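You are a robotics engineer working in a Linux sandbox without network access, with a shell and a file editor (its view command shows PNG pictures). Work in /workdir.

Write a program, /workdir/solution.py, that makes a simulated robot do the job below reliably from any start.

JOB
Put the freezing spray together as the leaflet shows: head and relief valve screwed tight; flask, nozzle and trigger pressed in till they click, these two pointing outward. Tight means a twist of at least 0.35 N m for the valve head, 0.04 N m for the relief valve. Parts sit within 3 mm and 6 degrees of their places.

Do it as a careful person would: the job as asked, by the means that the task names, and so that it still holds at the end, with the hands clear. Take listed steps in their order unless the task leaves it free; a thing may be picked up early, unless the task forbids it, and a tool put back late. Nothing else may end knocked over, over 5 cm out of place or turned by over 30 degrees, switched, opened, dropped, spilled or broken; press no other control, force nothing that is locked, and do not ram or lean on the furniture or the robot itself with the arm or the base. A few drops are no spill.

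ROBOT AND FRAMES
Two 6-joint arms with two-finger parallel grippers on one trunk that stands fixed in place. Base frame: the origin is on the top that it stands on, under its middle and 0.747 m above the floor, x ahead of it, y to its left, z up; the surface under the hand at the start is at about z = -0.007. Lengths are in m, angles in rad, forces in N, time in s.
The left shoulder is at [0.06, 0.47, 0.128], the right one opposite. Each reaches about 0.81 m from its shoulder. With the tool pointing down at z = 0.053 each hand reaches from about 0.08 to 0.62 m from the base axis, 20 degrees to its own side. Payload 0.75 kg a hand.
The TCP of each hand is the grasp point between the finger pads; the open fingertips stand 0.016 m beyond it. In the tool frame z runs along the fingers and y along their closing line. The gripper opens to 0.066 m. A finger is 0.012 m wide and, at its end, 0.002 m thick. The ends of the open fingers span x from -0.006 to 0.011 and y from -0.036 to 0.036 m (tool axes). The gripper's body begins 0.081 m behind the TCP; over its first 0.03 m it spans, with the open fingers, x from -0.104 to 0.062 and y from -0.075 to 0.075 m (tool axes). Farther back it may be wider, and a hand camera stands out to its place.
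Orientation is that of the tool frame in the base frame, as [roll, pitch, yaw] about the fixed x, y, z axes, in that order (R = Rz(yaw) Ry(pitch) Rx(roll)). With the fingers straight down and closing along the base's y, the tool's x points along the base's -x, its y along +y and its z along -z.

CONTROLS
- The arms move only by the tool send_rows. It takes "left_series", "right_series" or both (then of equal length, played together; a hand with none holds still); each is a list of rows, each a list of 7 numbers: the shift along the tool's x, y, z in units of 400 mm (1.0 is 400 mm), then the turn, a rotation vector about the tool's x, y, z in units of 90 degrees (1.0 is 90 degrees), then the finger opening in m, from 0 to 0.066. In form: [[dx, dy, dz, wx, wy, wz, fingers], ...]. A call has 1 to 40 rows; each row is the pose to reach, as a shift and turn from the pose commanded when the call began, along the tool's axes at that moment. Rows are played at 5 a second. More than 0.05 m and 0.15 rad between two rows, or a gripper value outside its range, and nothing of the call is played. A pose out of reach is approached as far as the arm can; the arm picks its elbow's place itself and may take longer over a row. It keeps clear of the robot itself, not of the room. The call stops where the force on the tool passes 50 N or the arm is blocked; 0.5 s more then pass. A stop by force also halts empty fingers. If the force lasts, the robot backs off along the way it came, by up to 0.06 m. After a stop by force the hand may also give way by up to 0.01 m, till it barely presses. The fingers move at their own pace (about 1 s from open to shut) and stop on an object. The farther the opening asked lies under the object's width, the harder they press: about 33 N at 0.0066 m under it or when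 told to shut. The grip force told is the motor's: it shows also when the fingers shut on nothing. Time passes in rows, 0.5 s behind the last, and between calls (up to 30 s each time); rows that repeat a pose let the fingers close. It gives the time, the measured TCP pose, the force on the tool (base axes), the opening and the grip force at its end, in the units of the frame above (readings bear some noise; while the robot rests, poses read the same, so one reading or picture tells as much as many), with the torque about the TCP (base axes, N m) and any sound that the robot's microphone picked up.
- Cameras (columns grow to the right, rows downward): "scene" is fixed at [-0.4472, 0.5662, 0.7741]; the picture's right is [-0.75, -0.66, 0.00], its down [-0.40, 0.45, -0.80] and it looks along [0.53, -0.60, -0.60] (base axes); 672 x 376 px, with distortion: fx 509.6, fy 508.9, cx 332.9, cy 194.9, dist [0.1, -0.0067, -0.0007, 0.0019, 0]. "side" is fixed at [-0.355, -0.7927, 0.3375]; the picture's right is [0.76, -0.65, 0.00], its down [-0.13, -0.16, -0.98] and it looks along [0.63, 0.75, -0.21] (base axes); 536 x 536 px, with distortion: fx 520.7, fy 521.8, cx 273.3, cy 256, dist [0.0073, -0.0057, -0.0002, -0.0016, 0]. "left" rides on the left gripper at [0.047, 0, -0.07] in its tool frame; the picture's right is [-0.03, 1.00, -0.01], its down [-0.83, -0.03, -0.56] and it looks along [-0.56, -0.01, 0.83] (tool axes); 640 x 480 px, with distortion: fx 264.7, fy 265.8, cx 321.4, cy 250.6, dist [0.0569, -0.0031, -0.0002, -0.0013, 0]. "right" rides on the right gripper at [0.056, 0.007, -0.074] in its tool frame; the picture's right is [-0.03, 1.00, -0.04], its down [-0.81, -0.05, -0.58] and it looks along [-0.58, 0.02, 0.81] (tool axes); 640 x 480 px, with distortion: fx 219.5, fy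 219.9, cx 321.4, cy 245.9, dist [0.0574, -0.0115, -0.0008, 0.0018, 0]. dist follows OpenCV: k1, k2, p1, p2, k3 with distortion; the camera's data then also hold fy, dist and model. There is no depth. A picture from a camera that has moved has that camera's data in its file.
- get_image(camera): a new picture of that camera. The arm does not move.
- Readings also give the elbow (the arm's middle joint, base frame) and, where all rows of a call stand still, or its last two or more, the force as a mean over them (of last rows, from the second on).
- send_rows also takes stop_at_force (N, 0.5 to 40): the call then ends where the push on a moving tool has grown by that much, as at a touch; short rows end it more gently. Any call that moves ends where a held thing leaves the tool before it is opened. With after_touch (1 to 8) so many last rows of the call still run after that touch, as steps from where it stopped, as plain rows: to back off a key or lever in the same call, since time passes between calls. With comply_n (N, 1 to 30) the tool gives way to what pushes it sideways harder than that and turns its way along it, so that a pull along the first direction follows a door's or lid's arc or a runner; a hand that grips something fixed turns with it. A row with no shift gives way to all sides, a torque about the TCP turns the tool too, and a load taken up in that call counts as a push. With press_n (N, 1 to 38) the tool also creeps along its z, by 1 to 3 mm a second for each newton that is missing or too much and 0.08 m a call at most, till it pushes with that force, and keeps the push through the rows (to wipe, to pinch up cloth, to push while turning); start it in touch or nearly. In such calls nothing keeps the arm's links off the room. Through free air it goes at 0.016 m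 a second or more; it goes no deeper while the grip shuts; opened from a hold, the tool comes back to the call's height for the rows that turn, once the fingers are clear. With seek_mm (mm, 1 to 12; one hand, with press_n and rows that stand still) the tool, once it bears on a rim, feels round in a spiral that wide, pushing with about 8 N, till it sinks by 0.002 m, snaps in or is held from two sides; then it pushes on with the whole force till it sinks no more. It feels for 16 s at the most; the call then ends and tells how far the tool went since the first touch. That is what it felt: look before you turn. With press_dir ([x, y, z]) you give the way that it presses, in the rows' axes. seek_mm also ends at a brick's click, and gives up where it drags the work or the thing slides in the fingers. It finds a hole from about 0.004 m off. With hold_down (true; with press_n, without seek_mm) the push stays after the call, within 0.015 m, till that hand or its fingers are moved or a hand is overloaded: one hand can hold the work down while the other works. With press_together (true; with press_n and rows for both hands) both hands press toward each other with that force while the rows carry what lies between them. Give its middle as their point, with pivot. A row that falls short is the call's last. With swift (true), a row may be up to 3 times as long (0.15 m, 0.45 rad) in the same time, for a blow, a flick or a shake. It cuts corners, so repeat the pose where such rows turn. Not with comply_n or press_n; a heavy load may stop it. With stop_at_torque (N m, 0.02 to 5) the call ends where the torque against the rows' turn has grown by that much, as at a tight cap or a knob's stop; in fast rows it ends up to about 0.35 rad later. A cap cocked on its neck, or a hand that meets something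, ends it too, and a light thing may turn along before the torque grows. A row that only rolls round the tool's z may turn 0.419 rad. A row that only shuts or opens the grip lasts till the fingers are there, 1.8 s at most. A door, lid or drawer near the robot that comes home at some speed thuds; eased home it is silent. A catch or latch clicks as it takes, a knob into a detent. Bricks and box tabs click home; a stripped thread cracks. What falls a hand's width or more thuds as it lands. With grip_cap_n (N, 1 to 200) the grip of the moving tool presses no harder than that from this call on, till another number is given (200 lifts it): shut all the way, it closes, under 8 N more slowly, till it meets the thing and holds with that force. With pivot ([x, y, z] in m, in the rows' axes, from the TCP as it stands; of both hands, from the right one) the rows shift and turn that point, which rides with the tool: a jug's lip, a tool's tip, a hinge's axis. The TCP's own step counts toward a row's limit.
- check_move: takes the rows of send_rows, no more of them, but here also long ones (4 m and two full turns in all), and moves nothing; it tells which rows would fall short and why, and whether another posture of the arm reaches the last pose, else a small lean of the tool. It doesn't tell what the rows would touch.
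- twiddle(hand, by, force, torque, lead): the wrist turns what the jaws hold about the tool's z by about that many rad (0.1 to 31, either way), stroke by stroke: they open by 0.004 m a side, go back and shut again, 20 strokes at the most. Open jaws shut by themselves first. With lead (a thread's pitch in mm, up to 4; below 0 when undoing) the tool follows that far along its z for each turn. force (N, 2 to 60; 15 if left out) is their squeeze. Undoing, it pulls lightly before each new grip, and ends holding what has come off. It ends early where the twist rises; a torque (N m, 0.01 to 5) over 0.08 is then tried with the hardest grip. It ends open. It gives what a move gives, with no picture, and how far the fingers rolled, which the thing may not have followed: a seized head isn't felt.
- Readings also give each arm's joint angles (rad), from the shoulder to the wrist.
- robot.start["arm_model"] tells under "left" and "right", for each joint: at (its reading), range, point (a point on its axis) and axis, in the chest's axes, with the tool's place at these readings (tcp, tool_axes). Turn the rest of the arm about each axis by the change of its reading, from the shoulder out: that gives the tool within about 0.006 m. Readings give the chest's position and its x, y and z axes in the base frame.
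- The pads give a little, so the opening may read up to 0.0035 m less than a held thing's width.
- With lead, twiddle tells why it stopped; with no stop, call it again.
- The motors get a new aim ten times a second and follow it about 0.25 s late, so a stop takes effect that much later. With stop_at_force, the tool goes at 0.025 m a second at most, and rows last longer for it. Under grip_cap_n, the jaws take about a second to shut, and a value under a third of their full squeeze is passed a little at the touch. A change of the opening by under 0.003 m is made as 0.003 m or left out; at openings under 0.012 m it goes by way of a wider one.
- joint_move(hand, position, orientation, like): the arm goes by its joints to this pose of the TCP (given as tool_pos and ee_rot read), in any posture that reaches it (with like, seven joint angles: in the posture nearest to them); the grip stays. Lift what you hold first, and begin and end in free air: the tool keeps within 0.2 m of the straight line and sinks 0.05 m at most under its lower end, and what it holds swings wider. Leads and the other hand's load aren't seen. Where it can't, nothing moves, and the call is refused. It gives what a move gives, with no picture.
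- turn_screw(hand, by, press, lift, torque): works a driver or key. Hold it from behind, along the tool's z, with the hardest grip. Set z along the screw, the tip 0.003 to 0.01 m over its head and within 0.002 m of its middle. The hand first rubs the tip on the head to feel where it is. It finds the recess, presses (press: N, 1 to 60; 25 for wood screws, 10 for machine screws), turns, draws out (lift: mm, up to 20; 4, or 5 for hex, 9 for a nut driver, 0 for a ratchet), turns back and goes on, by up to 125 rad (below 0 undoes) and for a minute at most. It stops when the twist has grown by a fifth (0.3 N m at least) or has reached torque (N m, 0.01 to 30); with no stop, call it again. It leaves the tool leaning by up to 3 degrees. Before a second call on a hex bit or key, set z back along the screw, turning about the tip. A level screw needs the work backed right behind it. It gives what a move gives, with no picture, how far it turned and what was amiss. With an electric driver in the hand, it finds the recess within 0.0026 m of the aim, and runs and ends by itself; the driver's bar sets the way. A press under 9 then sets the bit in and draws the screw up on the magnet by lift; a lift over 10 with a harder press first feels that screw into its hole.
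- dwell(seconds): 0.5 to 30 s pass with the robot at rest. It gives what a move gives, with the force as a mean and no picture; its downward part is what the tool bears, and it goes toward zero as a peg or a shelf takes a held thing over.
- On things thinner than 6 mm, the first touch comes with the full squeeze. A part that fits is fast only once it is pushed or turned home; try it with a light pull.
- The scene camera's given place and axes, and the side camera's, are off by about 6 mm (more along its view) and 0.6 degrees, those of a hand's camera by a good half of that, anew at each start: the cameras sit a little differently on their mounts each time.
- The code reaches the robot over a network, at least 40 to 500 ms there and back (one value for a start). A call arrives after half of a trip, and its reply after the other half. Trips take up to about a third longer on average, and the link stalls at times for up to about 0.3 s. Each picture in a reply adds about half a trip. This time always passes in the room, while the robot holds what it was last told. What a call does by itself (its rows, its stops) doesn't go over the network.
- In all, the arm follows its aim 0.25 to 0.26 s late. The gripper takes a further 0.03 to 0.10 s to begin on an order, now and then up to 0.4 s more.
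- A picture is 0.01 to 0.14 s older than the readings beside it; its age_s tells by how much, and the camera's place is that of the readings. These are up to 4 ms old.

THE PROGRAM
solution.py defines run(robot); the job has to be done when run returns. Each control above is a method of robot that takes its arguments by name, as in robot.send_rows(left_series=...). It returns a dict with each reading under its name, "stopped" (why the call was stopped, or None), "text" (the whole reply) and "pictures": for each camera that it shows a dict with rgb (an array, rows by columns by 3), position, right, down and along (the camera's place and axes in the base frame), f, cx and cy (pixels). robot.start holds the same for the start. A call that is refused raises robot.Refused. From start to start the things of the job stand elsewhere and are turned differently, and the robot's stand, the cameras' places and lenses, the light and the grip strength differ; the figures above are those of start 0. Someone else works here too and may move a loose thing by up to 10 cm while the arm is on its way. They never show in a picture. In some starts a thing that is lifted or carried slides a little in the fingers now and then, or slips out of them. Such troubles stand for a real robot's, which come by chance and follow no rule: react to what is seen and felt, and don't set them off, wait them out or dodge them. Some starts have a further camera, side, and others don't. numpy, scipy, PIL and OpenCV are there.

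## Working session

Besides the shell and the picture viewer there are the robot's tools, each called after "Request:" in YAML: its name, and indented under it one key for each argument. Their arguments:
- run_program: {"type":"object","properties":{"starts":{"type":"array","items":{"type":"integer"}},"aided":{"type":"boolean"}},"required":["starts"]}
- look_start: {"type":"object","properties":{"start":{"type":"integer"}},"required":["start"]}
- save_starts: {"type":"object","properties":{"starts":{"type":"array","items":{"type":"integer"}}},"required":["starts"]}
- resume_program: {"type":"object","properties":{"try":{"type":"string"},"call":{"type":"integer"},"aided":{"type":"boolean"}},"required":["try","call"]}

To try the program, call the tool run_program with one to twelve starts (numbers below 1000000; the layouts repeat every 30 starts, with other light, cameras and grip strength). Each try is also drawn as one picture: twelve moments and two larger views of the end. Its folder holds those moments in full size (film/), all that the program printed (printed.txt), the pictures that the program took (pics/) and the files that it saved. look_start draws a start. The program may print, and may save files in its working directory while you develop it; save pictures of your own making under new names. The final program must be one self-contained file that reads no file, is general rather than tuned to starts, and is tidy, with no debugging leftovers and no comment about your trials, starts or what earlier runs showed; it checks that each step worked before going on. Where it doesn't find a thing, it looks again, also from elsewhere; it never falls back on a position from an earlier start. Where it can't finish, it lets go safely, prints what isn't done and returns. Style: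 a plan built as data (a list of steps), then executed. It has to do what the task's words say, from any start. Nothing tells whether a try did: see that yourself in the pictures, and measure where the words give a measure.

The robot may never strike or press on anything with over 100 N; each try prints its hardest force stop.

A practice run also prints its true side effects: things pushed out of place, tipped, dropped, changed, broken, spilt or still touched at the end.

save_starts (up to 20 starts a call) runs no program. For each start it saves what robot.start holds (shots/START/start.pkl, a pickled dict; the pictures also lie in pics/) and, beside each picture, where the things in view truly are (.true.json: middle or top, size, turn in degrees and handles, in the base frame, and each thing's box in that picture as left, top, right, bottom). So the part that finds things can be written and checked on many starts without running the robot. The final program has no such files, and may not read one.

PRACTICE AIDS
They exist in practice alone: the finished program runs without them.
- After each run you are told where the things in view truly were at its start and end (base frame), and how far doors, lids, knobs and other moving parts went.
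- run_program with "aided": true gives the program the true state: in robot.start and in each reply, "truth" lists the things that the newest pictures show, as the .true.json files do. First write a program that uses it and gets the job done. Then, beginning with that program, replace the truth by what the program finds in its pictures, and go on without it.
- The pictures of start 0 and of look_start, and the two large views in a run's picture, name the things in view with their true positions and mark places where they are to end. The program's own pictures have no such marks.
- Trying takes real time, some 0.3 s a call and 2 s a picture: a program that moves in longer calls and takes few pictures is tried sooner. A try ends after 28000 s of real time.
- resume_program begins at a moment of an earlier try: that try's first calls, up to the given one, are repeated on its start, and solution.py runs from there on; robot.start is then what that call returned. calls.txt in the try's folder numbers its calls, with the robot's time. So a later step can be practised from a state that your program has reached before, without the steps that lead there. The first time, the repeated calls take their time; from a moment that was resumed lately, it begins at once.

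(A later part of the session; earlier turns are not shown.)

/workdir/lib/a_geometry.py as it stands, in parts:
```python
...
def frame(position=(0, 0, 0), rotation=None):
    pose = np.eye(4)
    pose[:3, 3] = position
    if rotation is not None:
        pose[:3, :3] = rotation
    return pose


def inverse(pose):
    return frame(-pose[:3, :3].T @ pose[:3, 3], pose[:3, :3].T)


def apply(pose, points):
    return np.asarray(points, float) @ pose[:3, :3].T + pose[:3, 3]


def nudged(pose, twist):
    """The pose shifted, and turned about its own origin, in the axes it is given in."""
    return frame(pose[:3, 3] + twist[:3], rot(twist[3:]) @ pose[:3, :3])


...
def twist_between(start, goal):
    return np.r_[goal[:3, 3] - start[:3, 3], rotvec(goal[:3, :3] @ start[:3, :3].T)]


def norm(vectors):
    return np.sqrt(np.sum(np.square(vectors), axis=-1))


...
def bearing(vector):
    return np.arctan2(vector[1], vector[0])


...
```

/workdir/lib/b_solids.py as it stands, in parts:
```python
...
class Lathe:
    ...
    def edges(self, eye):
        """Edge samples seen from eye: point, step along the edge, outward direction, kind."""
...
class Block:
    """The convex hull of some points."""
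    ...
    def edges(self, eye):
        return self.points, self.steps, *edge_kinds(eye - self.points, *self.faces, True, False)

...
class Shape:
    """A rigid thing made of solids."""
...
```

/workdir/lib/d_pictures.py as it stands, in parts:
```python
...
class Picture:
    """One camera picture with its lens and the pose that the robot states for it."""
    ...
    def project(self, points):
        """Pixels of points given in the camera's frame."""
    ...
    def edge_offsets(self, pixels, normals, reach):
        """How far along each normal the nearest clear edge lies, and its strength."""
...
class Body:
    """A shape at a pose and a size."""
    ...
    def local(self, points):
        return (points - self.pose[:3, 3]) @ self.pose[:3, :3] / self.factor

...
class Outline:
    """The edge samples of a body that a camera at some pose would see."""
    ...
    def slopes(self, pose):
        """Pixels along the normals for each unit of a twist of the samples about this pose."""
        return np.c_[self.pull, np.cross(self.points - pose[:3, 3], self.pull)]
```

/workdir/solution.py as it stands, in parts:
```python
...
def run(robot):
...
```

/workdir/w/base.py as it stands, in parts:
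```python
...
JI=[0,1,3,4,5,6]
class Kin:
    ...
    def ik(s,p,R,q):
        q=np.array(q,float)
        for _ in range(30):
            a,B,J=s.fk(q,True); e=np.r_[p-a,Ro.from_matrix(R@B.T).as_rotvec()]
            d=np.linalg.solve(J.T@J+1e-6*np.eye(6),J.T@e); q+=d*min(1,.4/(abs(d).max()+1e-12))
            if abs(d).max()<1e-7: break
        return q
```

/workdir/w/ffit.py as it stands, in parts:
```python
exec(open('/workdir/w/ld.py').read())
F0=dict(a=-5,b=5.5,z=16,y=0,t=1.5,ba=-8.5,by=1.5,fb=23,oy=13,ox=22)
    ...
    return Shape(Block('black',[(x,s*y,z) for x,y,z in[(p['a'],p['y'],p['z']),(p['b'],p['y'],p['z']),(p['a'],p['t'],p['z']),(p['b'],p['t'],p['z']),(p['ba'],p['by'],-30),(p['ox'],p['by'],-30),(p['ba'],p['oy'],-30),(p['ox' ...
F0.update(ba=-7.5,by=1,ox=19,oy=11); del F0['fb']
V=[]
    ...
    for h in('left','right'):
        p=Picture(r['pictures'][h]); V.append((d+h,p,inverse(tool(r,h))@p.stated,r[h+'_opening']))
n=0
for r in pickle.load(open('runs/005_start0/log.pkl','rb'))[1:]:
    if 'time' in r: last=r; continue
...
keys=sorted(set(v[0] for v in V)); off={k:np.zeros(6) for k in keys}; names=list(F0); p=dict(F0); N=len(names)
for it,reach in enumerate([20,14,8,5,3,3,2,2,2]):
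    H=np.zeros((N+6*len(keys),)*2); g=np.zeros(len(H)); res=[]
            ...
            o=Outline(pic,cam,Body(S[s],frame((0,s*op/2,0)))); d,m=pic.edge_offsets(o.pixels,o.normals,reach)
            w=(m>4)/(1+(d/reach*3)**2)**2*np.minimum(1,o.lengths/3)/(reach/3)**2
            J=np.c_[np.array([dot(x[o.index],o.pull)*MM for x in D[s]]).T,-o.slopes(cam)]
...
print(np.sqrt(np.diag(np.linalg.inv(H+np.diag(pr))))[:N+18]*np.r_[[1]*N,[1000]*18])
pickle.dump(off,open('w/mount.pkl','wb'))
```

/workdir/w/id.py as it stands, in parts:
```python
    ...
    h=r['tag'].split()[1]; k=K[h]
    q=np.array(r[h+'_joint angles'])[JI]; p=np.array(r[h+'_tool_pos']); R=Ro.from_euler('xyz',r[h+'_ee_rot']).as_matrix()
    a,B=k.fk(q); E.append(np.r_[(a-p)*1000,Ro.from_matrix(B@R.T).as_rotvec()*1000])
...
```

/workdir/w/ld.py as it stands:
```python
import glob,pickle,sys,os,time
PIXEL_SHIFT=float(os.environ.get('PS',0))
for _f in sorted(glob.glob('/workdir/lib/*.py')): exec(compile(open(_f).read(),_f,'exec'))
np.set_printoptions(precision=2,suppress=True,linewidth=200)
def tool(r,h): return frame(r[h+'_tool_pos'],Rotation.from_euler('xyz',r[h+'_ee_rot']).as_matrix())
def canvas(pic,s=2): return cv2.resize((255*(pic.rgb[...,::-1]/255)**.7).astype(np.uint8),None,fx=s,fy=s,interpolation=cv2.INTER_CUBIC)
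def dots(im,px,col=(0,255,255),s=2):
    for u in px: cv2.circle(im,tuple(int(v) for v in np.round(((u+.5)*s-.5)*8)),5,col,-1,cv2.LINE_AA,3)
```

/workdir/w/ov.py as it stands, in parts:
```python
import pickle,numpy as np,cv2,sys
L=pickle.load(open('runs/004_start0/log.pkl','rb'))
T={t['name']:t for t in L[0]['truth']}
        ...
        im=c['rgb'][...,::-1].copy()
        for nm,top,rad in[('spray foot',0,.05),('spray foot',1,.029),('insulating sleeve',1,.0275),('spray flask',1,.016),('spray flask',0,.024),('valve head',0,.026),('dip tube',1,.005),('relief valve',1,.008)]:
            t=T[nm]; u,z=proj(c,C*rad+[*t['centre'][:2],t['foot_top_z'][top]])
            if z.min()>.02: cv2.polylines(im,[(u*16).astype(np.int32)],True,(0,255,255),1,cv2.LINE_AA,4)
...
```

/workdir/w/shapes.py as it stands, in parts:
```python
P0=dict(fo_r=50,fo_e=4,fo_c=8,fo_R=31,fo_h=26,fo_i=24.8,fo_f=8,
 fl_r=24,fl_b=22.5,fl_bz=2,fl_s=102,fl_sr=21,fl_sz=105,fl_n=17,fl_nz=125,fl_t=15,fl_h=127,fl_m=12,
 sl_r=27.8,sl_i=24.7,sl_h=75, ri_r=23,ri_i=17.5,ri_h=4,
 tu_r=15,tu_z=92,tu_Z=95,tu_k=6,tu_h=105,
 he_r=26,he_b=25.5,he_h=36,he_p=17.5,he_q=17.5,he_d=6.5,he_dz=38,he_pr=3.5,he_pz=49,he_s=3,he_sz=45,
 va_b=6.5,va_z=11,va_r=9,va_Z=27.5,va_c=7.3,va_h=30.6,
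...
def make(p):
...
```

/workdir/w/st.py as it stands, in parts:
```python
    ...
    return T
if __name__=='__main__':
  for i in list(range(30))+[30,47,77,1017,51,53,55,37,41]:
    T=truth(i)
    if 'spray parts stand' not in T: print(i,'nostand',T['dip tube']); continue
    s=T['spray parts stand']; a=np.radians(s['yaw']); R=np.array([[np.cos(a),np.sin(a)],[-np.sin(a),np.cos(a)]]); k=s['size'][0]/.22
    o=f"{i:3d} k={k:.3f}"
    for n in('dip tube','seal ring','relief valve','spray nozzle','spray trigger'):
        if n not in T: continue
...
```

```bash
cd /workdir; python3 - <<'E'
s=open('w/ffit.py').read()
s=s.replace("F0.update(ba=-7.5,by=1,ox=19,oy=11)","F0.update(a=-2,b=7.9,z=15.7,t=1.7,ba=-18.4,by=4.5,ox=18.3,oy=18)")
s=s.replace("w=(m>4)/","w=(m>4)*(o.points[:,2]>-.024)/").replace("[20,14,8,5,3,3,2,2,2]","[20,14,8,5,3,3,2,2,2,2,2,2,2]")
open('w/ffit.py','w').write(s)
E
python3 w/ffit.py | tail -4; cat > w/bundle.py <<'E'
exec(open('/workdir/w/ld.py').read()); exec(open('/workdir/w/shapes.py').read())
def finger(s):
    tip=Block('black',[(x,s*y,z) for xs,ys,z in[((-2,7.9),(0,1.7),15.7),((-18.4,18.3),(4.5,18),-30)] for x in xs for y in ys])
    root=Block('black',[(x,s*y,z) for xs,ys,z in[((-18.4,18.3),(4.5,18),-30),((-26,28),(6.5,23),-49),((-26,29),(7,23),-58)] for x in xs for y in ys])
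    return Shape(tip,root,box('black',(-26,24),(s*7,s*30),(-85,-58)))
FI={s:finger(s) for s in(-1,1)}
mount=pickle.load(open('w/mount.pkl','rb'))
V=[]
for run in('004_start0','005_start0'):
    L=pickle.load(open(f'runs/{run}/log.pkl','rb')); n=0
    for r in L[1:]:
        if 'time' in r: last=r; continue
        (h,c),=r['pictures'].items(); n+=1
        if h not in('left','right') or (run[2]=='5' and n<=14) or (run[2]=='4' and n==1): continue
        pic=Picture(c); M=nudged(inverse(tool(last,h))@pic.stated,mount['shots/0'+h])
        V.append(dict(pic=pic,h=h,M=M,read=tool(last,h),cam=tool(last,h)@M,op=last[h+'_opening'],q=np.array(last[h+'_joint angles']),id=last.get('id'),run=run,cmd=last['cmd'][h]))
T={t['name']:t for t in L[0]['truth']}; k=.997; z0=-.0068
def P(n,dx=0,dz=0,a=0):
    t=T[n]; R=rot(Z*(t.get('yaw',0)+a)*DEG); return frame(np.r_[t['centre'][:2],t.get('foot_top_z',[.009])[0]+dz]+R@X*dx,R)
pose=dict(fo=P('spray foot'),fl=P('spray flask'),sl=P('insulating sleeve'),ri=P('seal ring'),tu=P('dip tube'),he=P('valve head'),va=P('relief valve'),no=P('spray nozzle',-.0285),tr=P('spray trigger',-.0155,.05,180),st=P('spray parts stand'))
for n in('fo','fl','sl','he','st'): pose[n][2,3]=z0
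pose0={n:v.copy() for n,v in pose.items()}; p=dict(P0)
def scene(v,S):
    t=v['cam']@inverse(v['M']); B={n:Body(S[n],pose[n],k) for n in pose}
    F=[Body(FI[s],t@frame((0,s*v['op']/2,0))) for s in(-1,1)]
    return {n:Outline(v['pic'],v['cam'],B[n],F+[B[m] for m in B if m!=n]) for n in B},B
def coarse(v,S,R=30):
    O,_=scene(v,S); g=v['pic'].rgb; gx,gy=cv2.Sobel(g,-1,1,0)/8,cv2.Sobel(g,-1,0,1)/8
    M=[np.pad(np.minimum(norm(gx*np.cos(a)+gy*np.sin(a)),12)-.7*np.minimum(norm(-gx*np.sin(a)+gy*np.cos(a)),12),R) for a in np.arange(8)*np.pi/8]; sc=0
    for o in O.values():
        for u,n,l in zip(np.round(o.pixels).astype(int),o.normals,o.lengths): sc=sc+min(l,4)*M[int(round(bearing(n)/np.pi*8))%8][u[1]:u[1]+2*R+1,u[0]:u[0]+2*R+1]
    sc=cv2.GaussianBlur(sc,(0,0),1.5); j,i=np.unravel_index(sc.argmax(),sc.shape); d=(np.array([i,j])-R)/v['pic'].focal
    v['cam']=v['cam']@frame(rotation=rot([d[1],-d[0],0]))
if __name__=='__main__':
  if len(sys.argv)>1:
    p1,pose,cams=pickle.load(open('w/bundle.pkl','rb'))[:3]; p.update({a:b for a,b in p1.items() if a in p and a not in sys.argv})
    for v,c in zip(V,cams): v['cam']=c
    sched=[(4,1),(3,1),(2,1),(2,1)]
  else:
    S={n:f() for n,f in make(p).items()}
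    for v in V: coarse(v,S)
    sched=[(10,0),(8,0),(6,0),(6,1),(5,1),(4,1),(3,1),(2,1),(2,1)]
  names=list(p); N=len(names); parts=list(pose); NP=N+6*len(parts)
  for reach,full in sched:
    S={n:f() for n,f in make(p).items()}; SD={a:make({**p,a:p[a]+1e-4})[a[:2]]() for a in names}
    H=np.zeros((NP+6*len(V),)*2); g=np.zeros(len(H)); res={n:[] for n in parts}
    for i,v in enumerate(V):
        O,B=scene(v,S)
        for n,o in O.items():
            if len(o.index)<5: continue
            d,m=v['pic'].edge_offsets(o.pixels,o.normals,reach); w=m*m/(m*m+64)/(1+(d/reach*3)**2)**2*np.minimum(1,o.lengths/3)/(reach/3)**2*(.1 if v['id'] else 1)
            ids=[j for j,a in enumerate(names) if a[:2]==n and full]; eye=B[n].local(v['cam'][:3,3]); b=S[n].edges(eye)[0][o.index]
            cols=[]
            for j in ids:
                e=SD[names[j]].edges(eye)[0]; e=(e[np.minimum(o.index,len(e)-1)]-b)/1e-4; e[norm(e)>20]=0; cols.append(dot(e@pose[n][:3,:3].T,o.pull)*k*MM)
            J=np.column_stack(cols+[o.slopes(pose[n]),-o.slopes(v['cam'])]); idx=np.r_[ids,N+6*parts.index(n)+np.arange(6),NP+6*i+np.arange(6)].astype(int)
            H[np.ix_(idx,idx)]+=J.T@(J*w[:,None]); g[idx]+=J.T@(w*d); res[n].append(d[m>6])
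    sg=np.concatenate([[.02 if a in('st_x','st_y','fl_h','sl_h','tu_h','st_h') else 1. for a in names]]+[[3e-5,3e-5,1e-5,1e-5,1e-5,.002] if n in('fo','fl','sl','he','st') else [3e-4,3e-4,5e-5,1e-4,1e-4,.005] for n in parts]+[[.01]*3+[.05]*3]*len(V))
    x=np.concatenate([[p[a]-P0[a] for a in names]]+[twist_between(pose0[n],pose[n]) for n in parts]+[twist_between(v['read']@v['M'],v['cam']) for v in V])
    dx=np.linalg.solve(H+np.diag(sg**-2),g-x/sg**2)
    for j,a in enumerate(names): p[a]+=dx[j]
    for j,n in enumerate(parts): pose[n]=nudged(pose[n],dx[N+6*j:N+6*j+6])
    for i,v in enumerate(V): v['cam']=nudged(v['cam'],dx[NP+6*i:NP+6*i+6]); v['H']=H[NP+6*i:NP+6*i+6,NP+6*i:NP+6*i+6]
    print(reach,' '.join(f'{n}:{np.median(abs(np.concatenate(r))):.2f}' for n,r in res.items()))
  print(' '.join(f'{a}={b:.2f}' for a,b in p.items()))
  for n in parts: print(n,apply(inverse(pose['st']),pose[n][:3,3])*1000/k,end=' ')
  pickle.dump((p,pose,[v['cam'] for v in V],[{a:b for a,b in v.items() if a!='pic'} for v in V]),open('w/bundle.pkl','wb'))
  S={n:f() for n,f in make(p).items()}; tl=[]
  for i,n in[(16,'he'),(4,'he'),(17,'fl'),(3,'fl'),(20,'fo'),(2,'sl'),(21,'ri'),(22,'tu'),(26,'tr'),(11,'tr'),(29,'no'),(31,'va'),(10,'st'),(25,'st'),(14,'tu')]:
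    O,_=scene(V[i],S); lo,hi=O[n].pixels.min(0),O[n].pixels.max(0); c=(lo+hi)/2; s=330/(hi-lo).max()
    im=cv2.warpAffine(canvas(V[i]['pic'],1),np.array([[s,0,190-s*c[0]],[0,s,190-s*c[1]]]),(380,380),flags=cv2.INTER_CUBIC)
    for o in O.values():
        for u in o.pixels: cv2.circle(im,tuple(int(v) for v in ((u-c)*s+190)*8),9,(255,255,0),-1,cv2.LINE_AA,3)
    tl.append(im[::-1,::-1])
  cv2.imwrite('w/a.png',np.vstack([np.hstack(tl[i:i+5]) for i in(0,5,10)]))
E
time python3 w/bundle.py
```

```text
2 0.09494546055793762 {'a': -1.29, 'b': 8.62, 'z': 16.83, 'y': -0.1, 't': 1.55, 'ba': -18.39, 'by': 4.66, 'oy': 22.67, 'ox': 17.77}
[-0.01 -0.07 -0.02 -0.37 -0.02  0.13] [2.26 1.95 2.9  2.43 2.47 3.46] [5.54 5.81 6.68 5.4  5.92 8.81]
[ 2.88  2.74 -0.37 -1.23 -3.88  2.47] [ 4.66 -1.   -1.77  2.3   3.99  2.75]
[0.23 0.23 0.24 0.02 0.05 0.25 0.04 0.16 0.23 0.23 0.06 0.23 0.55 0.78 0.44 0.23 0.1  0.24 0.73 1.05 0.67 0.25 0.28 0.27 2.35 1.97 1.7 ]
10 fo:2.50 fl:3.16 sl:5.55 ri:2.40 tu:4.34 he:2.45 va:2.48 no:2.56 tr:2.85 st:3.15
8 fo:1.65 fl:2.34 sl:3.76 ri:1.60 tu:3.02 he:1.61 va:1.74 no:1.92 tr:1.91 st:2.40
6 fo:0.96 fl:1.56 sl:2.01 ri:0.94 tu:1.82 he:0.96 va:1.27 no:1.40 tr:1.25 st:1.74
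6 fo:0.56 fl:0.63 sl:0.70 ri:0.58 tu:0.72 he:0.51 va:1.23 no:1.32 tr:1.08 st:1.42
5 fo:0.35 fl:0.43 sl:0.39 ri:0.44 tu:0.34 he:0.35 va:1.01 no:0.95 tr:0.82 st:1.06
4 fo:0.28 fl:0.36 sl:0.35 ri:0.35 tu:0.25 he:0.30 va:0.81 no:0.73 tr:0.65 st:0.91
3 fo:0.24 fl:0.31 sl:0.34 ri:0.29 tu:0.21 he:0.27 va:0.64 no:0.56 tr:0.56 st:0.66
2 fo:0.22 fl:0.22 sl:0.32 ri:0.24 tu:0.19 he:0.24 va:0.50 no:0.47 tr:0.48 st:0.54
2 fo:0.19 fl:0.33 sl:0.29 ri:0.20 tu:0.16 he:0.21 va:0.45 no:0.46 tr:0.45 st:0.43
fo_r=49.50 fo_e=4.68 fo_c=8.00 fo_R=30.61 fo_h=26.13 fo_i=24.23 fo_f=8.00 fl_r=23.90 fl_b=22.85 fl_bz=1.54 fl_s=103.38 fl_sr=21.88 fl_sz=105.66 fl_n=16.84 fl_nz=124.96 fl_t=11.90 fl_h=126.98 fl_m=11.87 sl_r=27.63 sl_i=24.59 sl_h=75.00 ri_r=23.32 ri_i=17.46 ri_h=4.25 tu_r=15.19 tu_z=92.56 tu_Z=95.03 tu_k=6.40 tu_h=105.00 he_r=25.76 he_b=25.38 he_h=36.45 he_p=17.57 he_q=17.37 he_d=6.27 he_dz=39.23 he_pr=3.34 he_pz=48.80 he_s=2.88 he_sz=44.44 va_b=6.33 va_z=11.69 va_r=8.58 va_Z=26.77 va_c=7.55 va_h=30.46 no_r=6.73 no_h=20.93 no_p=2.38 no_z=31.93 no_x=48.16 no_X=54.32 no_R=4.45 no_e=63.77 no_t=0.97 tr_r=6.67 tr_h=21.51 tr_w=11.54 tr_a=13.20 tr_b=20.68 tr_x=21.54 tr_i=17.42 tr_k=26.17 tr_kz=14.35 tr_o=38.37 tr_n=33.83 tr_z=-49.97 st_x=109.97 st_y=64.97 st_h=7.98 st_r=15.85 st_H=104.03 st_nx=55.21 st_ny=-35.04 st_nr=5.91 st_nh=30.00 st_tx=55.43 st_ty=39.77 st_th=58.00 st_rx=95.32 st_rw=2.74 st_ry=7.89 st_rh=58.98 st_bx=-74.68 st_bd=11.94 st_bw=3.74 st_by=-32.21 st_bl=24.48 st_bh=15.77
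fo [-209.47  -25.35    0.01] fl [-419.7    18.27    0.  ] sl [-539.86  -10.95    0.  ] ri [-74.83 -32.27  15.85] tu [-50.34  40.17  11.84] he [-351.19  -35.98    0.01] va [ 16.09 -50.88   7.83] no [ 55.08 -35.39  29.91] tr [55.19 39.96 58.  ] st [-0.  0.  0.] 
real	0m48.231s
user	0m46.292s
sys	0m2.156s
```

View /workdir/w/a.png

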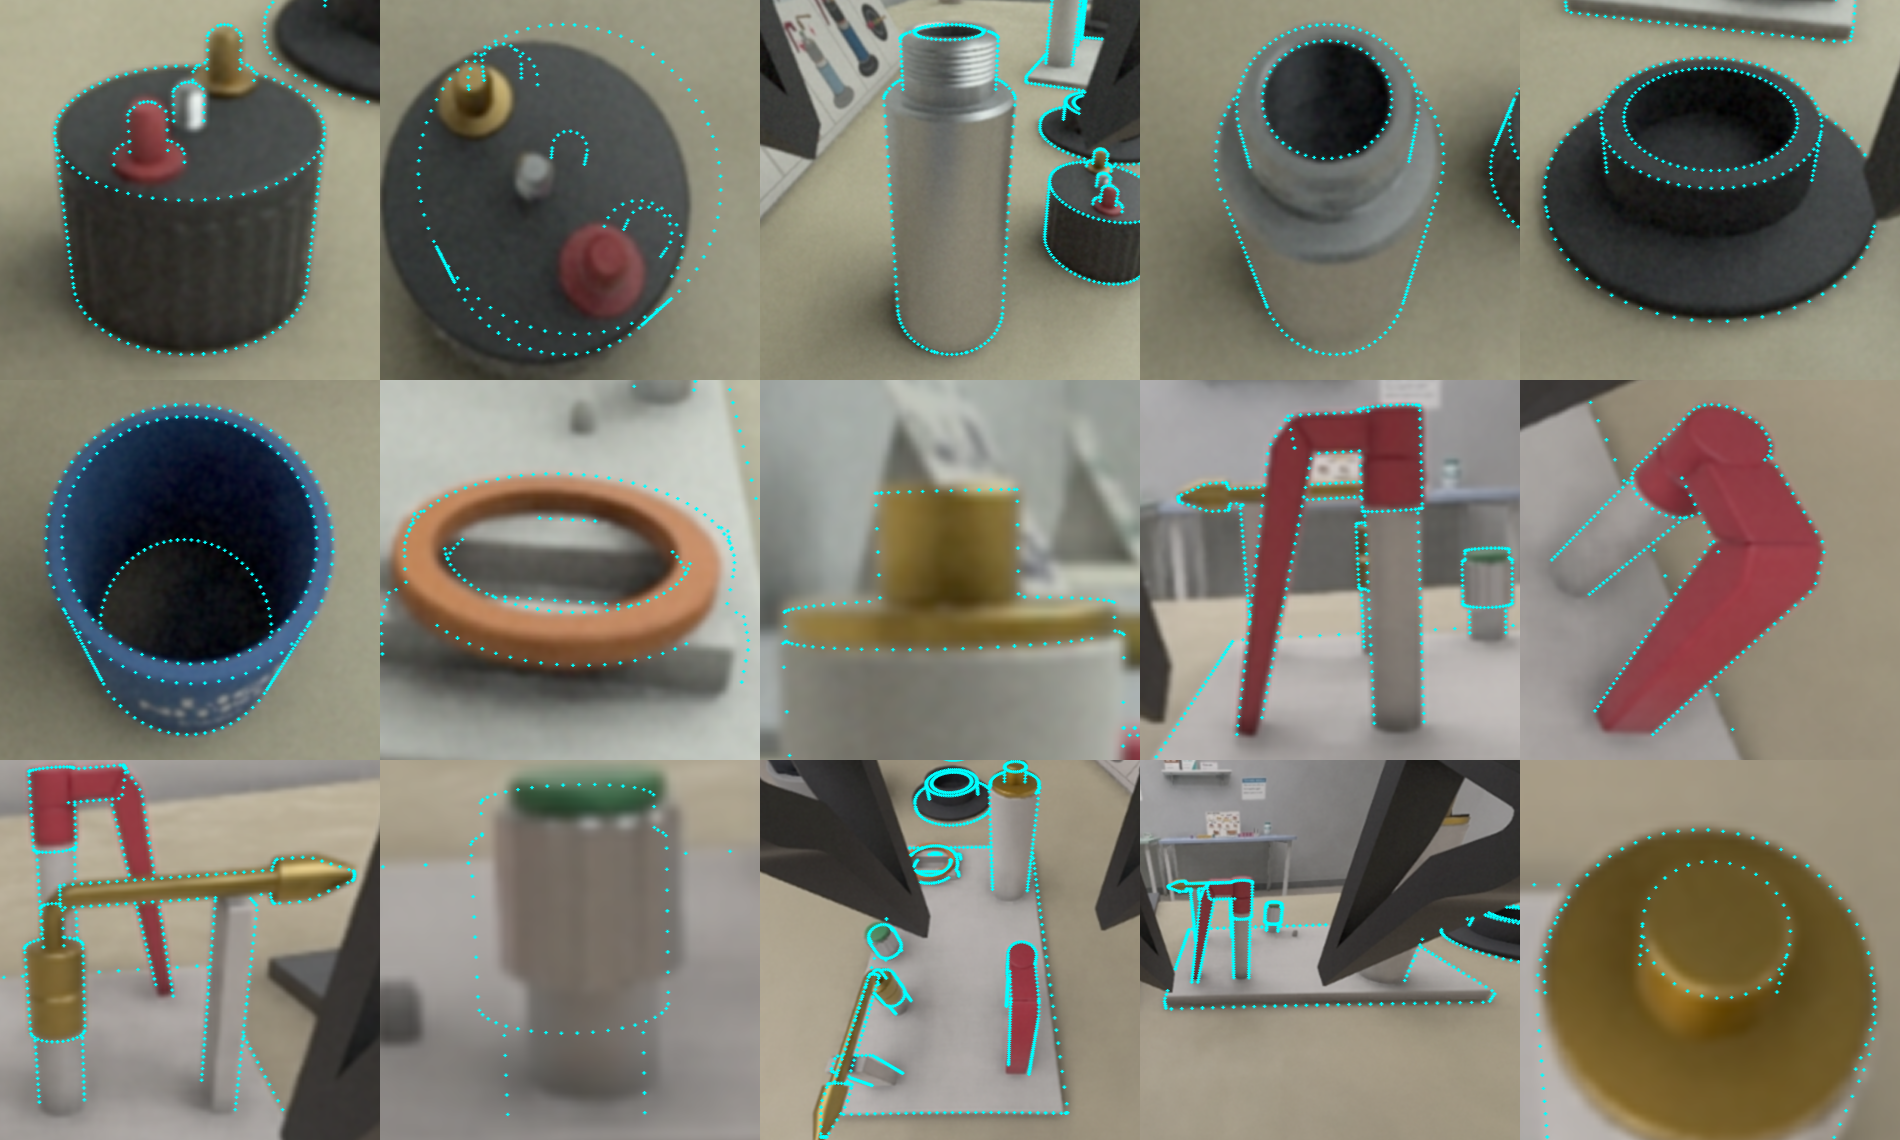

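```bash
cd /workdir; sed -i 's/((-2,7.9),(0,1.7),15.7),((-18.4,18.3),(4.5,18),-30)/((-1.3,8.6),(-.1,1.55),16.8),((-18.4,17.8),(4.66,22.7),-30)/; s/\[((-18.4,18.3),(4.5,18),-30),((-26,28)/[((-18.4,17.8),(4.66,22.7),-30),((-26,28)/' w/bundle.py; cat > w/restart.py <<'E'
__name__='x'; exec(open('/workdir/w/bundle.py').read())
p,pose,cams,_=pickle.load(open('w/bundle.pkl','rb')); p['fl_t']=15; S={n:f() for n,f in make(p).items()}
rng=np.random.default_rng(0)
def maps(pic):
    g=pic.rgb; gx,gy=cv2.Sobel(g,-1,1,0)/8,cv2.Sobel(g,-1,0,1)/8
    return np.array([np.clip(norm(gx*np.cos(a)+gy*np.sin(a))-1.5*norm(-gx*np.sin(a)+gy*np.cos(a)),0,None) for a in np.arange(8)*np.pi/8],np.float32)
for i,(v,c) in enumerate(zip(V,cams)):
    v['cam']=c; pic=v['pic']; M=maps(pic); M=M/(M+10)
    O,_=scene(v,S); Pt=np.vstack([o.points for o in O.values()]); nn=np.vstack([o.normals for o in O.values()]); l=np.minimum(np.concatenate([o.lengths for o in O.values()]),5)
    s=rng.choice(len(l),600,p=l/l.sum()); Pt=Pt[s]; b=np.round(bearing(nn[s].T)/np.pi*8).astype(int)%8
    def sc(C,M):
        u=np.round(pic.project(np.einsum('knj,kji->kni',Pt[None]-C[:,None,:3,3],C[:,:3,:3]))).astype(int); u=np.clip(u,0,pic.size-1); return M[b,u[...,1],u[...,0]].mean(1)
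    u0=pic.project(apply(inverse(c),Pt)); sg=np.array([.006]*3+[.03]*3)
    G=np.array([(pic.project(apply(inverse(nudged(c,e*sg*.01)),Pt))-u0).ravel()/.01 for e in np.eye(6)]).T/np.sqrt(600)
    _,sv,Vt=np.linalg.svd(G,full_matrices=False); best=(sc(c[None],M)[0],c); s0=best[0]
    ML={bl:np.array([cv2.GaussianBlur(m,(0,0),bl) for m in M]) for bl in(3,2,1,.5)}
    for c0 in(c,v['read']@v['M'],c):
        for px,bl in((10,3),(6,3),(4,2),(3,2),(2,1),(1.5,1),(1,1),(.6,.5),(.4,.5)):
            D=(rng.normal(size=(200,6))*np.minimum(px/sv/1.5,1))@Vt*sg; C=np.array([nudged(c0,d) for d in D]); e=np.argsort(-sc(C,ML[bl]))[:8]; c0=nudged(c0,D[e].mean(0))
        s1=sc(c0[None],M)[0]
        if s1>best[0]: best=(s1,c0)
    cams[i]=best[1]; print(f'{i}:{s0:.2f}>{best[0]:.2f}',end=' ',flush=True)
pickle.dump((p,pose,cams,None),open('w/bundle.pkl','wb'))
E
python3 w/restart.py; python3 w/bundle.py c >/dev/null; echo; python3 w/restart.py; sed -i 's/else 1\. for a in names/else 3. for a in names/' w/bundle.py;  python3 w/bundle.py c fl_t >/dev/null; python3 w/bundle.py c fl_t| tail -3; cat > w/err.py <<'E'
import sys; sys.path.insert(0,'w')
from base import *
p,pose,cams,V=pickle.load(open('w/bundle.pkl','rb')); st=pickle.load(open('shots/0/start.pkl','rb'))
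K={h:Kin(st,h) for h in('left','right')}
print()
for i,v in sorted(enumerate(V),key=lambda a:a[1]['h']):
    k=K[v['h']]; q=k.ik(v['read'][:3,3],v['read'][:3,:3],v['q'][JI]); t=v['cam']@np.linalg.inv(v['M']); qt=k.ik(t[:3,3],t[:3,:3],q)
    print(i,v['h'][0],np.round(q,1),np.round((qt-q)*1000).astype(int),np.round((t-v['read'])[:3,3]*1000,1),v['id'] or '')
E
python3 w/err.py | sed 's/  */ /g'
```

```text
0:0.58>0.58 1:0.38>0.54 2:0.33>0.51 3:0.36>0.48 4:0.30>0.55 5:0.36>0.50 6:0.50>0.50 7:0.08>0.37 8:0.58>0.62 9:0.57>0.58 10:0.35>0.55 11:0.54>0.55 12:0.39>0.54 13:0.55>0.57 14:0.54>0.58 15:0.55>0.56 16:0.40>0.54 17:0.52>0.53 18:0.54>0.55 19:0.34>0.54 20:0.53>0.55 21:0.40>0.53 22:0.32>0.51 23:0.47>0.49 24:0.50>0.52 25:0.59>0.60 26:0.56>0.63 27:0.60>0.61 28:0.54>0.55 29:0.55>0.57 30:0.30>0.57 31:0.27>0.52 32:0.53>0.53 33:0.53>0.54 34:0.53>0.54 35:0.53>0.54 36:0.49>0.50 37:0.60>0.61 38:0.57>0.58 39:0.59>0.60 40:0.57>0.58 41:0.57>0.58 42:0.59>0.60 43:0.59>0.59 44:0.60>0.60 45:0.59>0.60 46:0.59>0.60 47:0.59>0.59 48:0.57>0.58 49:0.58>0.59 50:0.60>0.61 51:0.59>0.60 52:0.58>0.59 53:0.61>0.62 54:0.61>0.61 55:0.60>0.61 56:0.59>0.59 57:0.59>0.60 58:0.60>0.60 59:0.60>0.60 60:0.59>0.59 61:0.60>0.60 62:0.58>0.59 63:0.58>0.58 64:0.57>0.58 65:0.58>0.59 66:0.60>0.60 67:0.61>0.61 68:0.59>0.61 69:0.59>0.59 70:0.61>0.62 71:0.59>0.60 72:0.61>0.62 73:0.57>0.58 74:0.59>0.60 75:0.60>0.60 76:0.60>0.61 77:0.59>0.59 78:0.60>0.60 79:0.60>0.61 80:0.58>0.59 81:0.58>0.59 82:0.57>0.57 83:0.58>0.59 84:0.60>0.60 85:0.59>0.59 
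0:0.58>0.58 1:0.56>0.56 2:0.53>0.54 3:0.48>0.49 4:0.58>0.58 5:0.51>0.52 6:0.52>0.52 7:0.45>0.48 8:0.62>0.63 9:0.58>0.58 10:0.55>0.56 11:0.57>0.58 12:0.54>0.54 13:0.55>0.57 14:0.58>0.58 15:0.55>0.55 16:0.56>0.56 17:0.52>0.53 18:0.53>0.54 19:0.54>0.54 20:0.55>0.56 21:0.54>0.55 22:0.54>0.55 23:0.49>0.50 24:0.53>0.53 25:0.60>0.60 26:0.62>0.62 27:0.61>0.61 28:0.55>0.55 29:0.56>0.56 30:0.58>0.59 31:0.55>0.55 32:0.54>0.54 33:0.54>0.55 34:0.54>0.55 35:0.53>0.54 36:0.51>0.52 37:0.58>0.59 38:0.57>0.58 39:0.59>0.60 40:0.57>0.58 41:0.59>0.60 42:0.60>0.60 43:0.60>0.61 44:0.60>0.61 45:0.59>0.59 46:0.58>0.59 47:0.60>0.60 48:0.57>0.58 49:0.59>0.59 50:0.60>0.60 51:0.58>0.59 52:0.58>0.58 53:0.60>0.60 54:0.59>0.60 55:0.60>0.60 56:0.61>0.61 57:0.59>0.60 58:0.59>0.59 59:0.59>0.59 60:0.60>0.60 61:0.60>0.60 62:0.59>0.60 63:0.58>0.58 64:0.58>0.59 65:0.59>0.60 66:0.58>0.59 67:0.60>0.60 68:0.59>0.60 69:0.59>0.60 70:0.62>0.63 71:0.58>0.59 72:0.60>0.61 73:0.57>0.58 74:0.59>0.60 75:0.60>0.61 76:0.60>0.61 77:0.60>0.60 78:0.61>0.62 79:0.61>0.61 80:0.58>0.59 81:0.59>0.59 82:0.57>0.58 83:0.58>0.59 84:0.59>0.60 85:0.59>0.59 2 fo:0.20 fl:0.30 sl:0.27 ri:0.14 tu:0.13 he:0.19 va:0.28 no:0.36 tr:0.26 st:0.28
fo_r=49.45 fo_e=4.59 fo_c=8.00 fo_R=30.59 fo_h=25.92 fo_i=24.21 fo_f=8.00 fl_r=23.91 fl_b=22.38 fl_bz=2.26 fl_s=103.46 fl_sr=22.84 fl_sz=104.90 fl_n=16.85 fl_nz=125.16 fl_t=14.20 fl_h=126.98 fl_m=11.78 sl_r=27.63 sl_i=24.58 sl_h=75.00 ri_r=23.28 ri_i=17.46 ri_h=4.47 tu_r=15.12 tu_z=92.71 tu_Z=95.21 tu_k=6.39 tu_h=105.00 he_r=25.80 he_b=25.47 he_h=36.47 he_p=16.97 he_q=16.82 he_d=6.34 he_dz=39.17 he_pr=3.36 he_pz=48.75 he_s=2.87 he_sz=44.09 va_b=6.45 va_z=12.79 va_r=8.77 va_Z=27.24 va_c=7.40 va_h=30.81 no_r=6.81 no_h=20.78 no_p=2.72 no_z=32.37 no_x=48.14 no_X=56.82 no_R=4.69 no_e=64.29 no_t=0.46 tr_r=6.88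 tr_h=21.97 tr_w=11.29 tr_a=13.67 tr_b=21.19 tr_x=20.93 tr_i=17.23 tr_k=25.87 tr_kz=15.50 tr_o=38.48 tr_n=33.72 tr_z=-49.99 st_x=109.97 st_y=64.93 st_h=7.95 st_r=15.92 st_H=104.32 st_nx=55.33 st_ny=-35.08 st_nr=5.96 st_nh=30.00 st_tx=55.35 st_ty=39.81 st_th=58.00 st_rx=95.45 st_rw=2.71 st_ry=8.14 st_rh=59.85 st_bx=-74.74 st_bd=12.07 st_bw=3.83 st_by=-32.22 st_bl=24.62 st_bh=15.92
fo [-209.52  -25.35    0.02] fl [-419.75   18.21    0.  ] sl [-539.88  -11.07    0.01] ri [-74.84 -32.23  15.86] tu [-50.34  40.08  11.84] he [-351.21  -36.04    0.01] va [ 16.06 -51.04   7.83] no [ 55.34 -35.21  29.95] tr [55.27 40.15 58.  ] st [ 0. -0.  0.] 
0 l [ 0.6 -0.5 2.2 -0. 1.5 -0.4] [-3 -2 -8 6 11 46] [-0.7 -0.2 2.8] 
1 l [ 1.1 -0.4 2.1 -0. 1.5 -0.1] [ 4 2 -7 4 9 58] [-1.6 -0.8 1.8] 
2 l [ 0.8 -0.4 2.3 -0. 1.2 -0.4] [ 6 -4 -4 0 7 59] [-1.2 -0.8 1.8] 
3 l [ 1.1 -0.1 1.9 -0. 1.4 -0.1] [ 3 1 -5 4 7 58] [-1.6 -0.9 1.3] 
4 l [ 1.3 0.1 1.9 -0. 1.1 -0.8] [ 1 2 -3 6 5 54] [-1.5 -0.4 0.3] 
5 l [ 1.4 0.5 1.4 -0. 1.3 -0.1] [ 1 0 1 7 -1 54] [-1.6 0. -0.3] 
6 l [ 1.4 0.5 1.1 -0. 1.6 -0.1] [-1 -4 8 8 -4 54] [-1.4 0.7 -0.6] 
7 l [ 1.4 0.2 1.6 -0.4 1.3 1.2] [ 7 1 6 -11 5 65] [-1.3 1.4 -1.9] 
16 l [ 1.5 -0.3 2.5 -0.2 0.6 0.5] [ 6 0 -3 1 6 64] [-1.6 -0.2 0.6] 
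17 l [ 0.8 -0.5 2.6 0.4 0.6 -0.7] [ 5 -7 -2 -6 6 68] [-1.3 0. 1.6] 
18 l [ 0.9 -0.5 2.3 0.2 0.9 -0.4] [ 8 -5 -6 -5 12 67] [-1.9 -0.1 2.5] 
19 l [ 1.4 0.1 1.7 0. 1.2 -0.1] [-1 -1 0 9 2 53] [-1.3 0.2 0.2] 
20 l [ 1.4 0.2 1.9 0. 0.7 -0.1] [ 1 1 -2 4 4 57] [-1.1 -0.1 0.1] 
21 l [ 1.4 0.6 1.4 0.1 0.8 -0.2] [ 0 0 -2 6 8 55] [-1.2 0.7 0.3] 
22 l [ 1.4 0.5 1.5 0.1 0.5 -0.2] [-1 -4 5 7 2 53] [-0.6 1.4 0.2] 
23 l [ 1.3 0.2 1.6 0.1 0.7 -0.2] [ 0 -6 6 6 2 54] [-1. 1.7 0.8] 
32 l [ 1. -0.3 2.2 1. 0.6 -1.3] [-10 -13 3 -1 16 58] [-0.2 3.5 2.7] 
33 l [ 1. -0.3 2.2 1. 0.6 -1.3] [-12 -11 3 3 17 53] [0.1 3.4 2.4] 
34 l [ 1. -0.3 2.2 1. 0.6 -1.3] [-12 -12 3 1 17 54] [-0. 3.6 2.7] 
35 l [ 1. -0.3 2.2 1. 0.6 -1.3] [-12 -11 2 1 18 55] [0.1 3.4 2.7] 
36 l [ 1. -0.3 2.2 1. 0.6 -1.3] [-13 -11 4 5 18 51] [0.2 3.5 2.3] 
8 r [ 0.8 -0.5 2.2 -0. 1.5 -0.2] [ 43 -13 -5 -17 -23 19] [-0.5 7.3 4.3] 
9 r [ 1.3 -0.6 2.2 -0. 1.5 -0.1] [ 73 4 -16 -20 -29 48] [-7.3 11.4 4.4] 
10 r [ 1.1 -0.4 2.4 -0. 1.2 -0.3] [ 56 -7 -5 -18 -32 32] [-4.2 11. 3. ] 
11 r [ 1.5 -0.5 2.5 -0. 1.2 0.1] [ 68 7 -15 -20 -35 45] [-9. 12.3 2.8] 
12 r [ 1.5 -0.2 2.4 -0. 1. 0.1] [ 57 11 -17 -24 -35 36] [-9.6 13. 1.7] 
13 r [ 1.4 0.1 2.1 -0. 1. 0.1] [ 37 8 -13 -14 -39 12] [-8.6 13.2 0.6] 
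14 r [ 1.2 -0.1 2. -0. 1.3 -0.2] [ 40 0 -8 -18 -34 15] [-5.6 12. 2.3] 
15 r [ 1.4 0.4 1.3 -0. 1.4 0. ] [ 31 6 -7 -20 -46 8] [-8.8 12.4 -0.4] 
24 r [ 0.7 -0.3 2.1 -0. 1.3 -1.3] [ 36 -15 5 -17 -32 11] [-0.6 7.7 2.6] 
25 r [ 0.5 0. 2.2 0.3 1.3 -2.6] [ 40 -32 17 -21 -47 20] [-1.3 4.6 0.1] 
26 r [ 0.4 0.2 2.2 0.4 1.5 -2.7] [ 22 -14 20 -10 -52 -9] [-1.3 2.1 -5.9] 
27 r [ 0.6 -0.2 2.1 0.2 1.5 -2.4] [ 31 -15 6 -14 -38 6] [ 0.5 5.6 -0.3] 
28 r [ 1.8 -0.5 2.3 -0. 1.3 1.9] [ 63 26 -26 -22 -39 42] [-12.5 13.4 2.3] 
29 r [ 2.1 -0.1 2.4 -0.4 1.1 2.4] [ 47 32 -35 -7 -26 15] [-17.3 11.9 -1.4] 
30 r [ 2.2 0.1 2.4 -0.5 1.3 2.6] [ 37 28 -39 1 -22 -4] [-17.8 11.1 -4. ] 
31 r [ 2.1 0.2 2.3 -0.6 1.3 2.6] [ 37 25 -38 1 -20 -5] [-17.5 11.9 -3.7] 
37 r [ 1.4 -0. 1.9 -0. 1.4 -0. ] [ 43 7 -15 -21 -33 19] [-7.9 13. 2. ] 
38 r [ 1.4 -0.1 1.9 -0. 1.4 -0. ] [ 40 8 -15 -18 -35 16] [-7.8 13. 1.8] (0, 0.02)
39 r [ 1.4 -0.1 1.9 -0. 1.4 -0. ] [ 40 9 -16 -18 -35 16] [-8. 13. 1.8] (0, 0.05)
40 r [ 1.4 -0.1 1.9 -0. 1.4 -0. ] [ 40 8 -16 -18 -34 16] [-7.9 13. 2. ] (0, 0.02)
41 r [ 1.4 -0.1 1.9 -0. 1.4 -0. ] [ 41 7 -14 -19 -35 17] [-7.7 12.8 1.8] (0, 0)
42 r [ 1.4 -0.1 1.9 -0. 1.4 -0. ] [ 41 7 -15 -19 -33 17] [-7.6 13. 2. ] (0, -0.02)
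43 r [ 1.3 -0.1 1.9 -0. 1.4 -0. ] [ 40 6 -14 -19 -34 16] [-7.2 12.9 1.9] (0, -0.044)
44 r [ 1.3 -0.1 1.9 -0. 1.4 -0. ] [ 41 6 -15 -20 -33 18] [-7.4 12.8 2.2] (0, -0.02)
45 r [ 1.4 -0.1 1.9 -0. 1.4 -0. ] [ 40 7 -15 -19 -34 17] [-7.5 13. 1.9] (0, 0)
46 r [ 1.4 -0.1 1.9 -0. 1.4 -0. ] [ 40 7 -15 -19 -34 17] [-7.5 13. 1.9] (1, 0.02)
47 r [ 1.4 -0. 1.9 -0. 1.4 -0. ] [ 40 7 -15 -17 -34 15] [-7.6 13. 1.7] (1, 0.05)
48 r [ 1.4 -0. 1.9 -0. 1.4 -0. ] [ 40 7 -15 -18 -34 16] [-7.7 12.9 1.8] (1, 0.02)
49 r [ 1.4 -0. 1.9 -0. 1.4 -0. ] [ 41 7 -15 -19 -33 17] [-7.6 12.9 2.2] (1, 0)
50 r [ 1.4 -0.1 1.9 -0. 1.4 -0. ] [ 42 7 -15 -20 -34 19] [-7.7 13. 2.2] (1, -0.02)
51 r [ 1.4 -0.1 1.9 -0. 1.4 -0. ] [ 42 7 -15 -20 -33 18] [-7.8 12.8 2.6] (1, -0.044)
52 r [ 1.4 -0.1 1.9 -0. 1.4 -0. ] [ 41 7 -15 -19 -33 18] [-7.7 12.8 2.5] (1, -0.02)
53 r [ 1.4 -0.1 1.9 -0. 1.4 -0. ] [ 41 8 -15 -19 -34 17] [-7.6 12.9 2.3] (1, 0)
54 r [ 1.4 -0.1 1.9 -0. 1.4 -0. ] [ 40 7 -15 -18 -34 16] [-7.5 12.9 2.2] (2, 0.02)
55 r [ 1.4 -0.1 1.9 -0. 1.4 -0. ] [ 42 6 -14 -18 -33 19] [-7.8 12.7 1.9] (2, 0.05)
56 r [ 1.4 -0.1 1.9 -0. 1.4 -0. ] [ 41 7 -15 -19 -34 17] [-7.5 12.9 2.1] (2, 0.02)
57 r [ 1.4 -0.1 1.9 -0. 1.4 -0. ] [ 40 7 -14 -19 -34 16] [-7.5 12.7 1.9] (2, 0)
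58 r [ 1.4 -0.1 1.9 -0. 1.4 -0. ] [ 41 7 -15 -19 -34 16] [-7.6 12.8 2.2] (2, -0.02)
59 r [ 1.4 -0.1 1.8 -0. 1.4 -0. ] [ 41 8 -17 -21 -33 17] [-7.6 13.1 2.7] (2, -0.044)
60 r [ 1.4 -0.1 1.8 -0. 1.4 -0. ] [ 41 8 -16 -20 -33 17] [-7.9 13. 2.6] (2, -0.02)
61 r [ 1.4 -0.1 1.9 -0. 1.4 -0. ] [ 40 7 -15 -18 -34 16] [-7.6 12.9 2.2] (2, 0)
62 r [ 1.4 -0.1 1.9 0. 1.4 -0. ] [ 40 7 -14 -18 -36 16] [-7.5 12.8 1.9] (3, 0.02)
63 r [ 1.4 -0.1 1.9 0. 1.4 -0. ] [ 40 7 -14 -19 -37 16] [-7.3 12.7 1.7] (3, 0.05)
64 r [ 1.4 -0.1 1.9 0. 1.4 -0. ] [ 41 7 -15 -19 -34 17] [-7.6 12.8 2.3] (3, 0.02)
65 r [ 1.4 -0.1 1.9 -0. 1.4 -0. ] [ 40 7 -14 -18 -35 16] [-7.5 12.7 2. ] (3, 0)
66 r [ 1.4 -0.1 1.9 -0. 1.4 -0. ] [ 39 7 -15 -18 -34 15] [-7.3 12.9 2.2] (3, -0.02)
67 r [ 1.4 -0.1 1.9 -0.1 1.4 -0. ] [ 40 7 -15 -18 -32 15] [-7.5 12.9 2.5] (3, -0.044)
68 r [ 1.4 -0.1 1.9 -0. 1.4 -0. ] [ 41 8 -15 -19 -33 16] [-7.6 13.2 2.2] (3, -0.02)
69 r [ 1.4 -0.1 1.9 -0. 1.4 -0. ] [ 40 7 -14 -18 -34 16] [-7.6 12.8 2.2] (3, 0)
70 r [ 1.4 -0.1 1.9 -0. 1.4 -0. ] [ 42 7 -16 -19 -34 18] [-7.8 13.1 2.2] (4, 0.02)
71 r [ 1.4 -0.1 1.9 -0. 1.4 -0. ] [ 42 7 -17 -18 -31 19] [-7.8 12.9 2.3] (4, 0.05)
72 r [ 1.4 -0.1 1.9 -0. 1.4 -0. ] [ 43 8 -16 -20 -33 19] [-7.7 13. 2.2] (4, 0.02)
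73 r [ 1.4 -0.1 1.9 -0. 1.4 -0. ] [ 41 8 -15 -19 -34 17] [-7.5 13.1 2. ] (4, 0)
74 r [ 1.4 -0.1 1.9 -0. 1.3 -0. ] [ 41 7 -15 -20 -33 17] [-7.6 12.9 2.4] (4, -0.02)
75 r [ 1.4 -0.1 1.9 -0. 1.3 -0. ] [ 40 7 -15 -20 -34 16] [-7.5 12.9 2.5] (4, -0.044)
76 r [ 1.4 -0.1 1.9 -0. 1.3 -0. ] [ 40 6 -15 -20 -33 16] [-7.5 12.7 2.7] (4, -0.02)
77 r [ 1.4 -0.1 1.9 -0. 1.4 -0. ] [ 40 7 -15 -19 -34 16] [-7.4 12.8 2.2] (4, 0)
78 r [ 1.4 -0.1 1.9 -0. 1.4 -0. ] [ 41 7 -15 -20 -34 17] [-7.7 12.9 2.3] (5, 0.02)
79 r [ 1.4 -0.1 1.9 -0. 1.4 0. ] [ 40 7 -14 -19 -34 16] [-7.5 12.8 2.1] (5, 0.05)
80 r [ 1.4 -0.1 1.9 -0. 1.4 -0. ] [ 40 6 -14 -19 -35 17] [-7.6 12.8 2.2] (5, 0.02)
81 r [ 1.4 -0.1 1.9 -0. 1.4 -0. ] [ 40 8 -15 -19 -34 16] [-7.4 13. 2.2] (5, 0)
82 r [ 1.4 -0.1 1.9 -0. 1.4 -0.1] [ 40 7 -15 -18 -34 16] [-7.5 12.8 2.2] (5, -0.02)
83 r [ 1.4 -0.1 1.9 -0. 1.4 -0.1] [ 40 7 -15 -18 -34 16] [-7.5 12.9 2.2] (5, -0.044)
84 r [ 1.4 -0.1 1.9 -0. 1.4 -0.1] [ 40 6 -15 -19 -34 16] [-7.5 12.7 2.4] (5, -0.02)
85 r [ 1.4 -0.1 1.9 -0. 1.4 -0. ] [ 41 7 -15 -19 -34 17] [-7.7 12.9 2.3] (5, 0)
```

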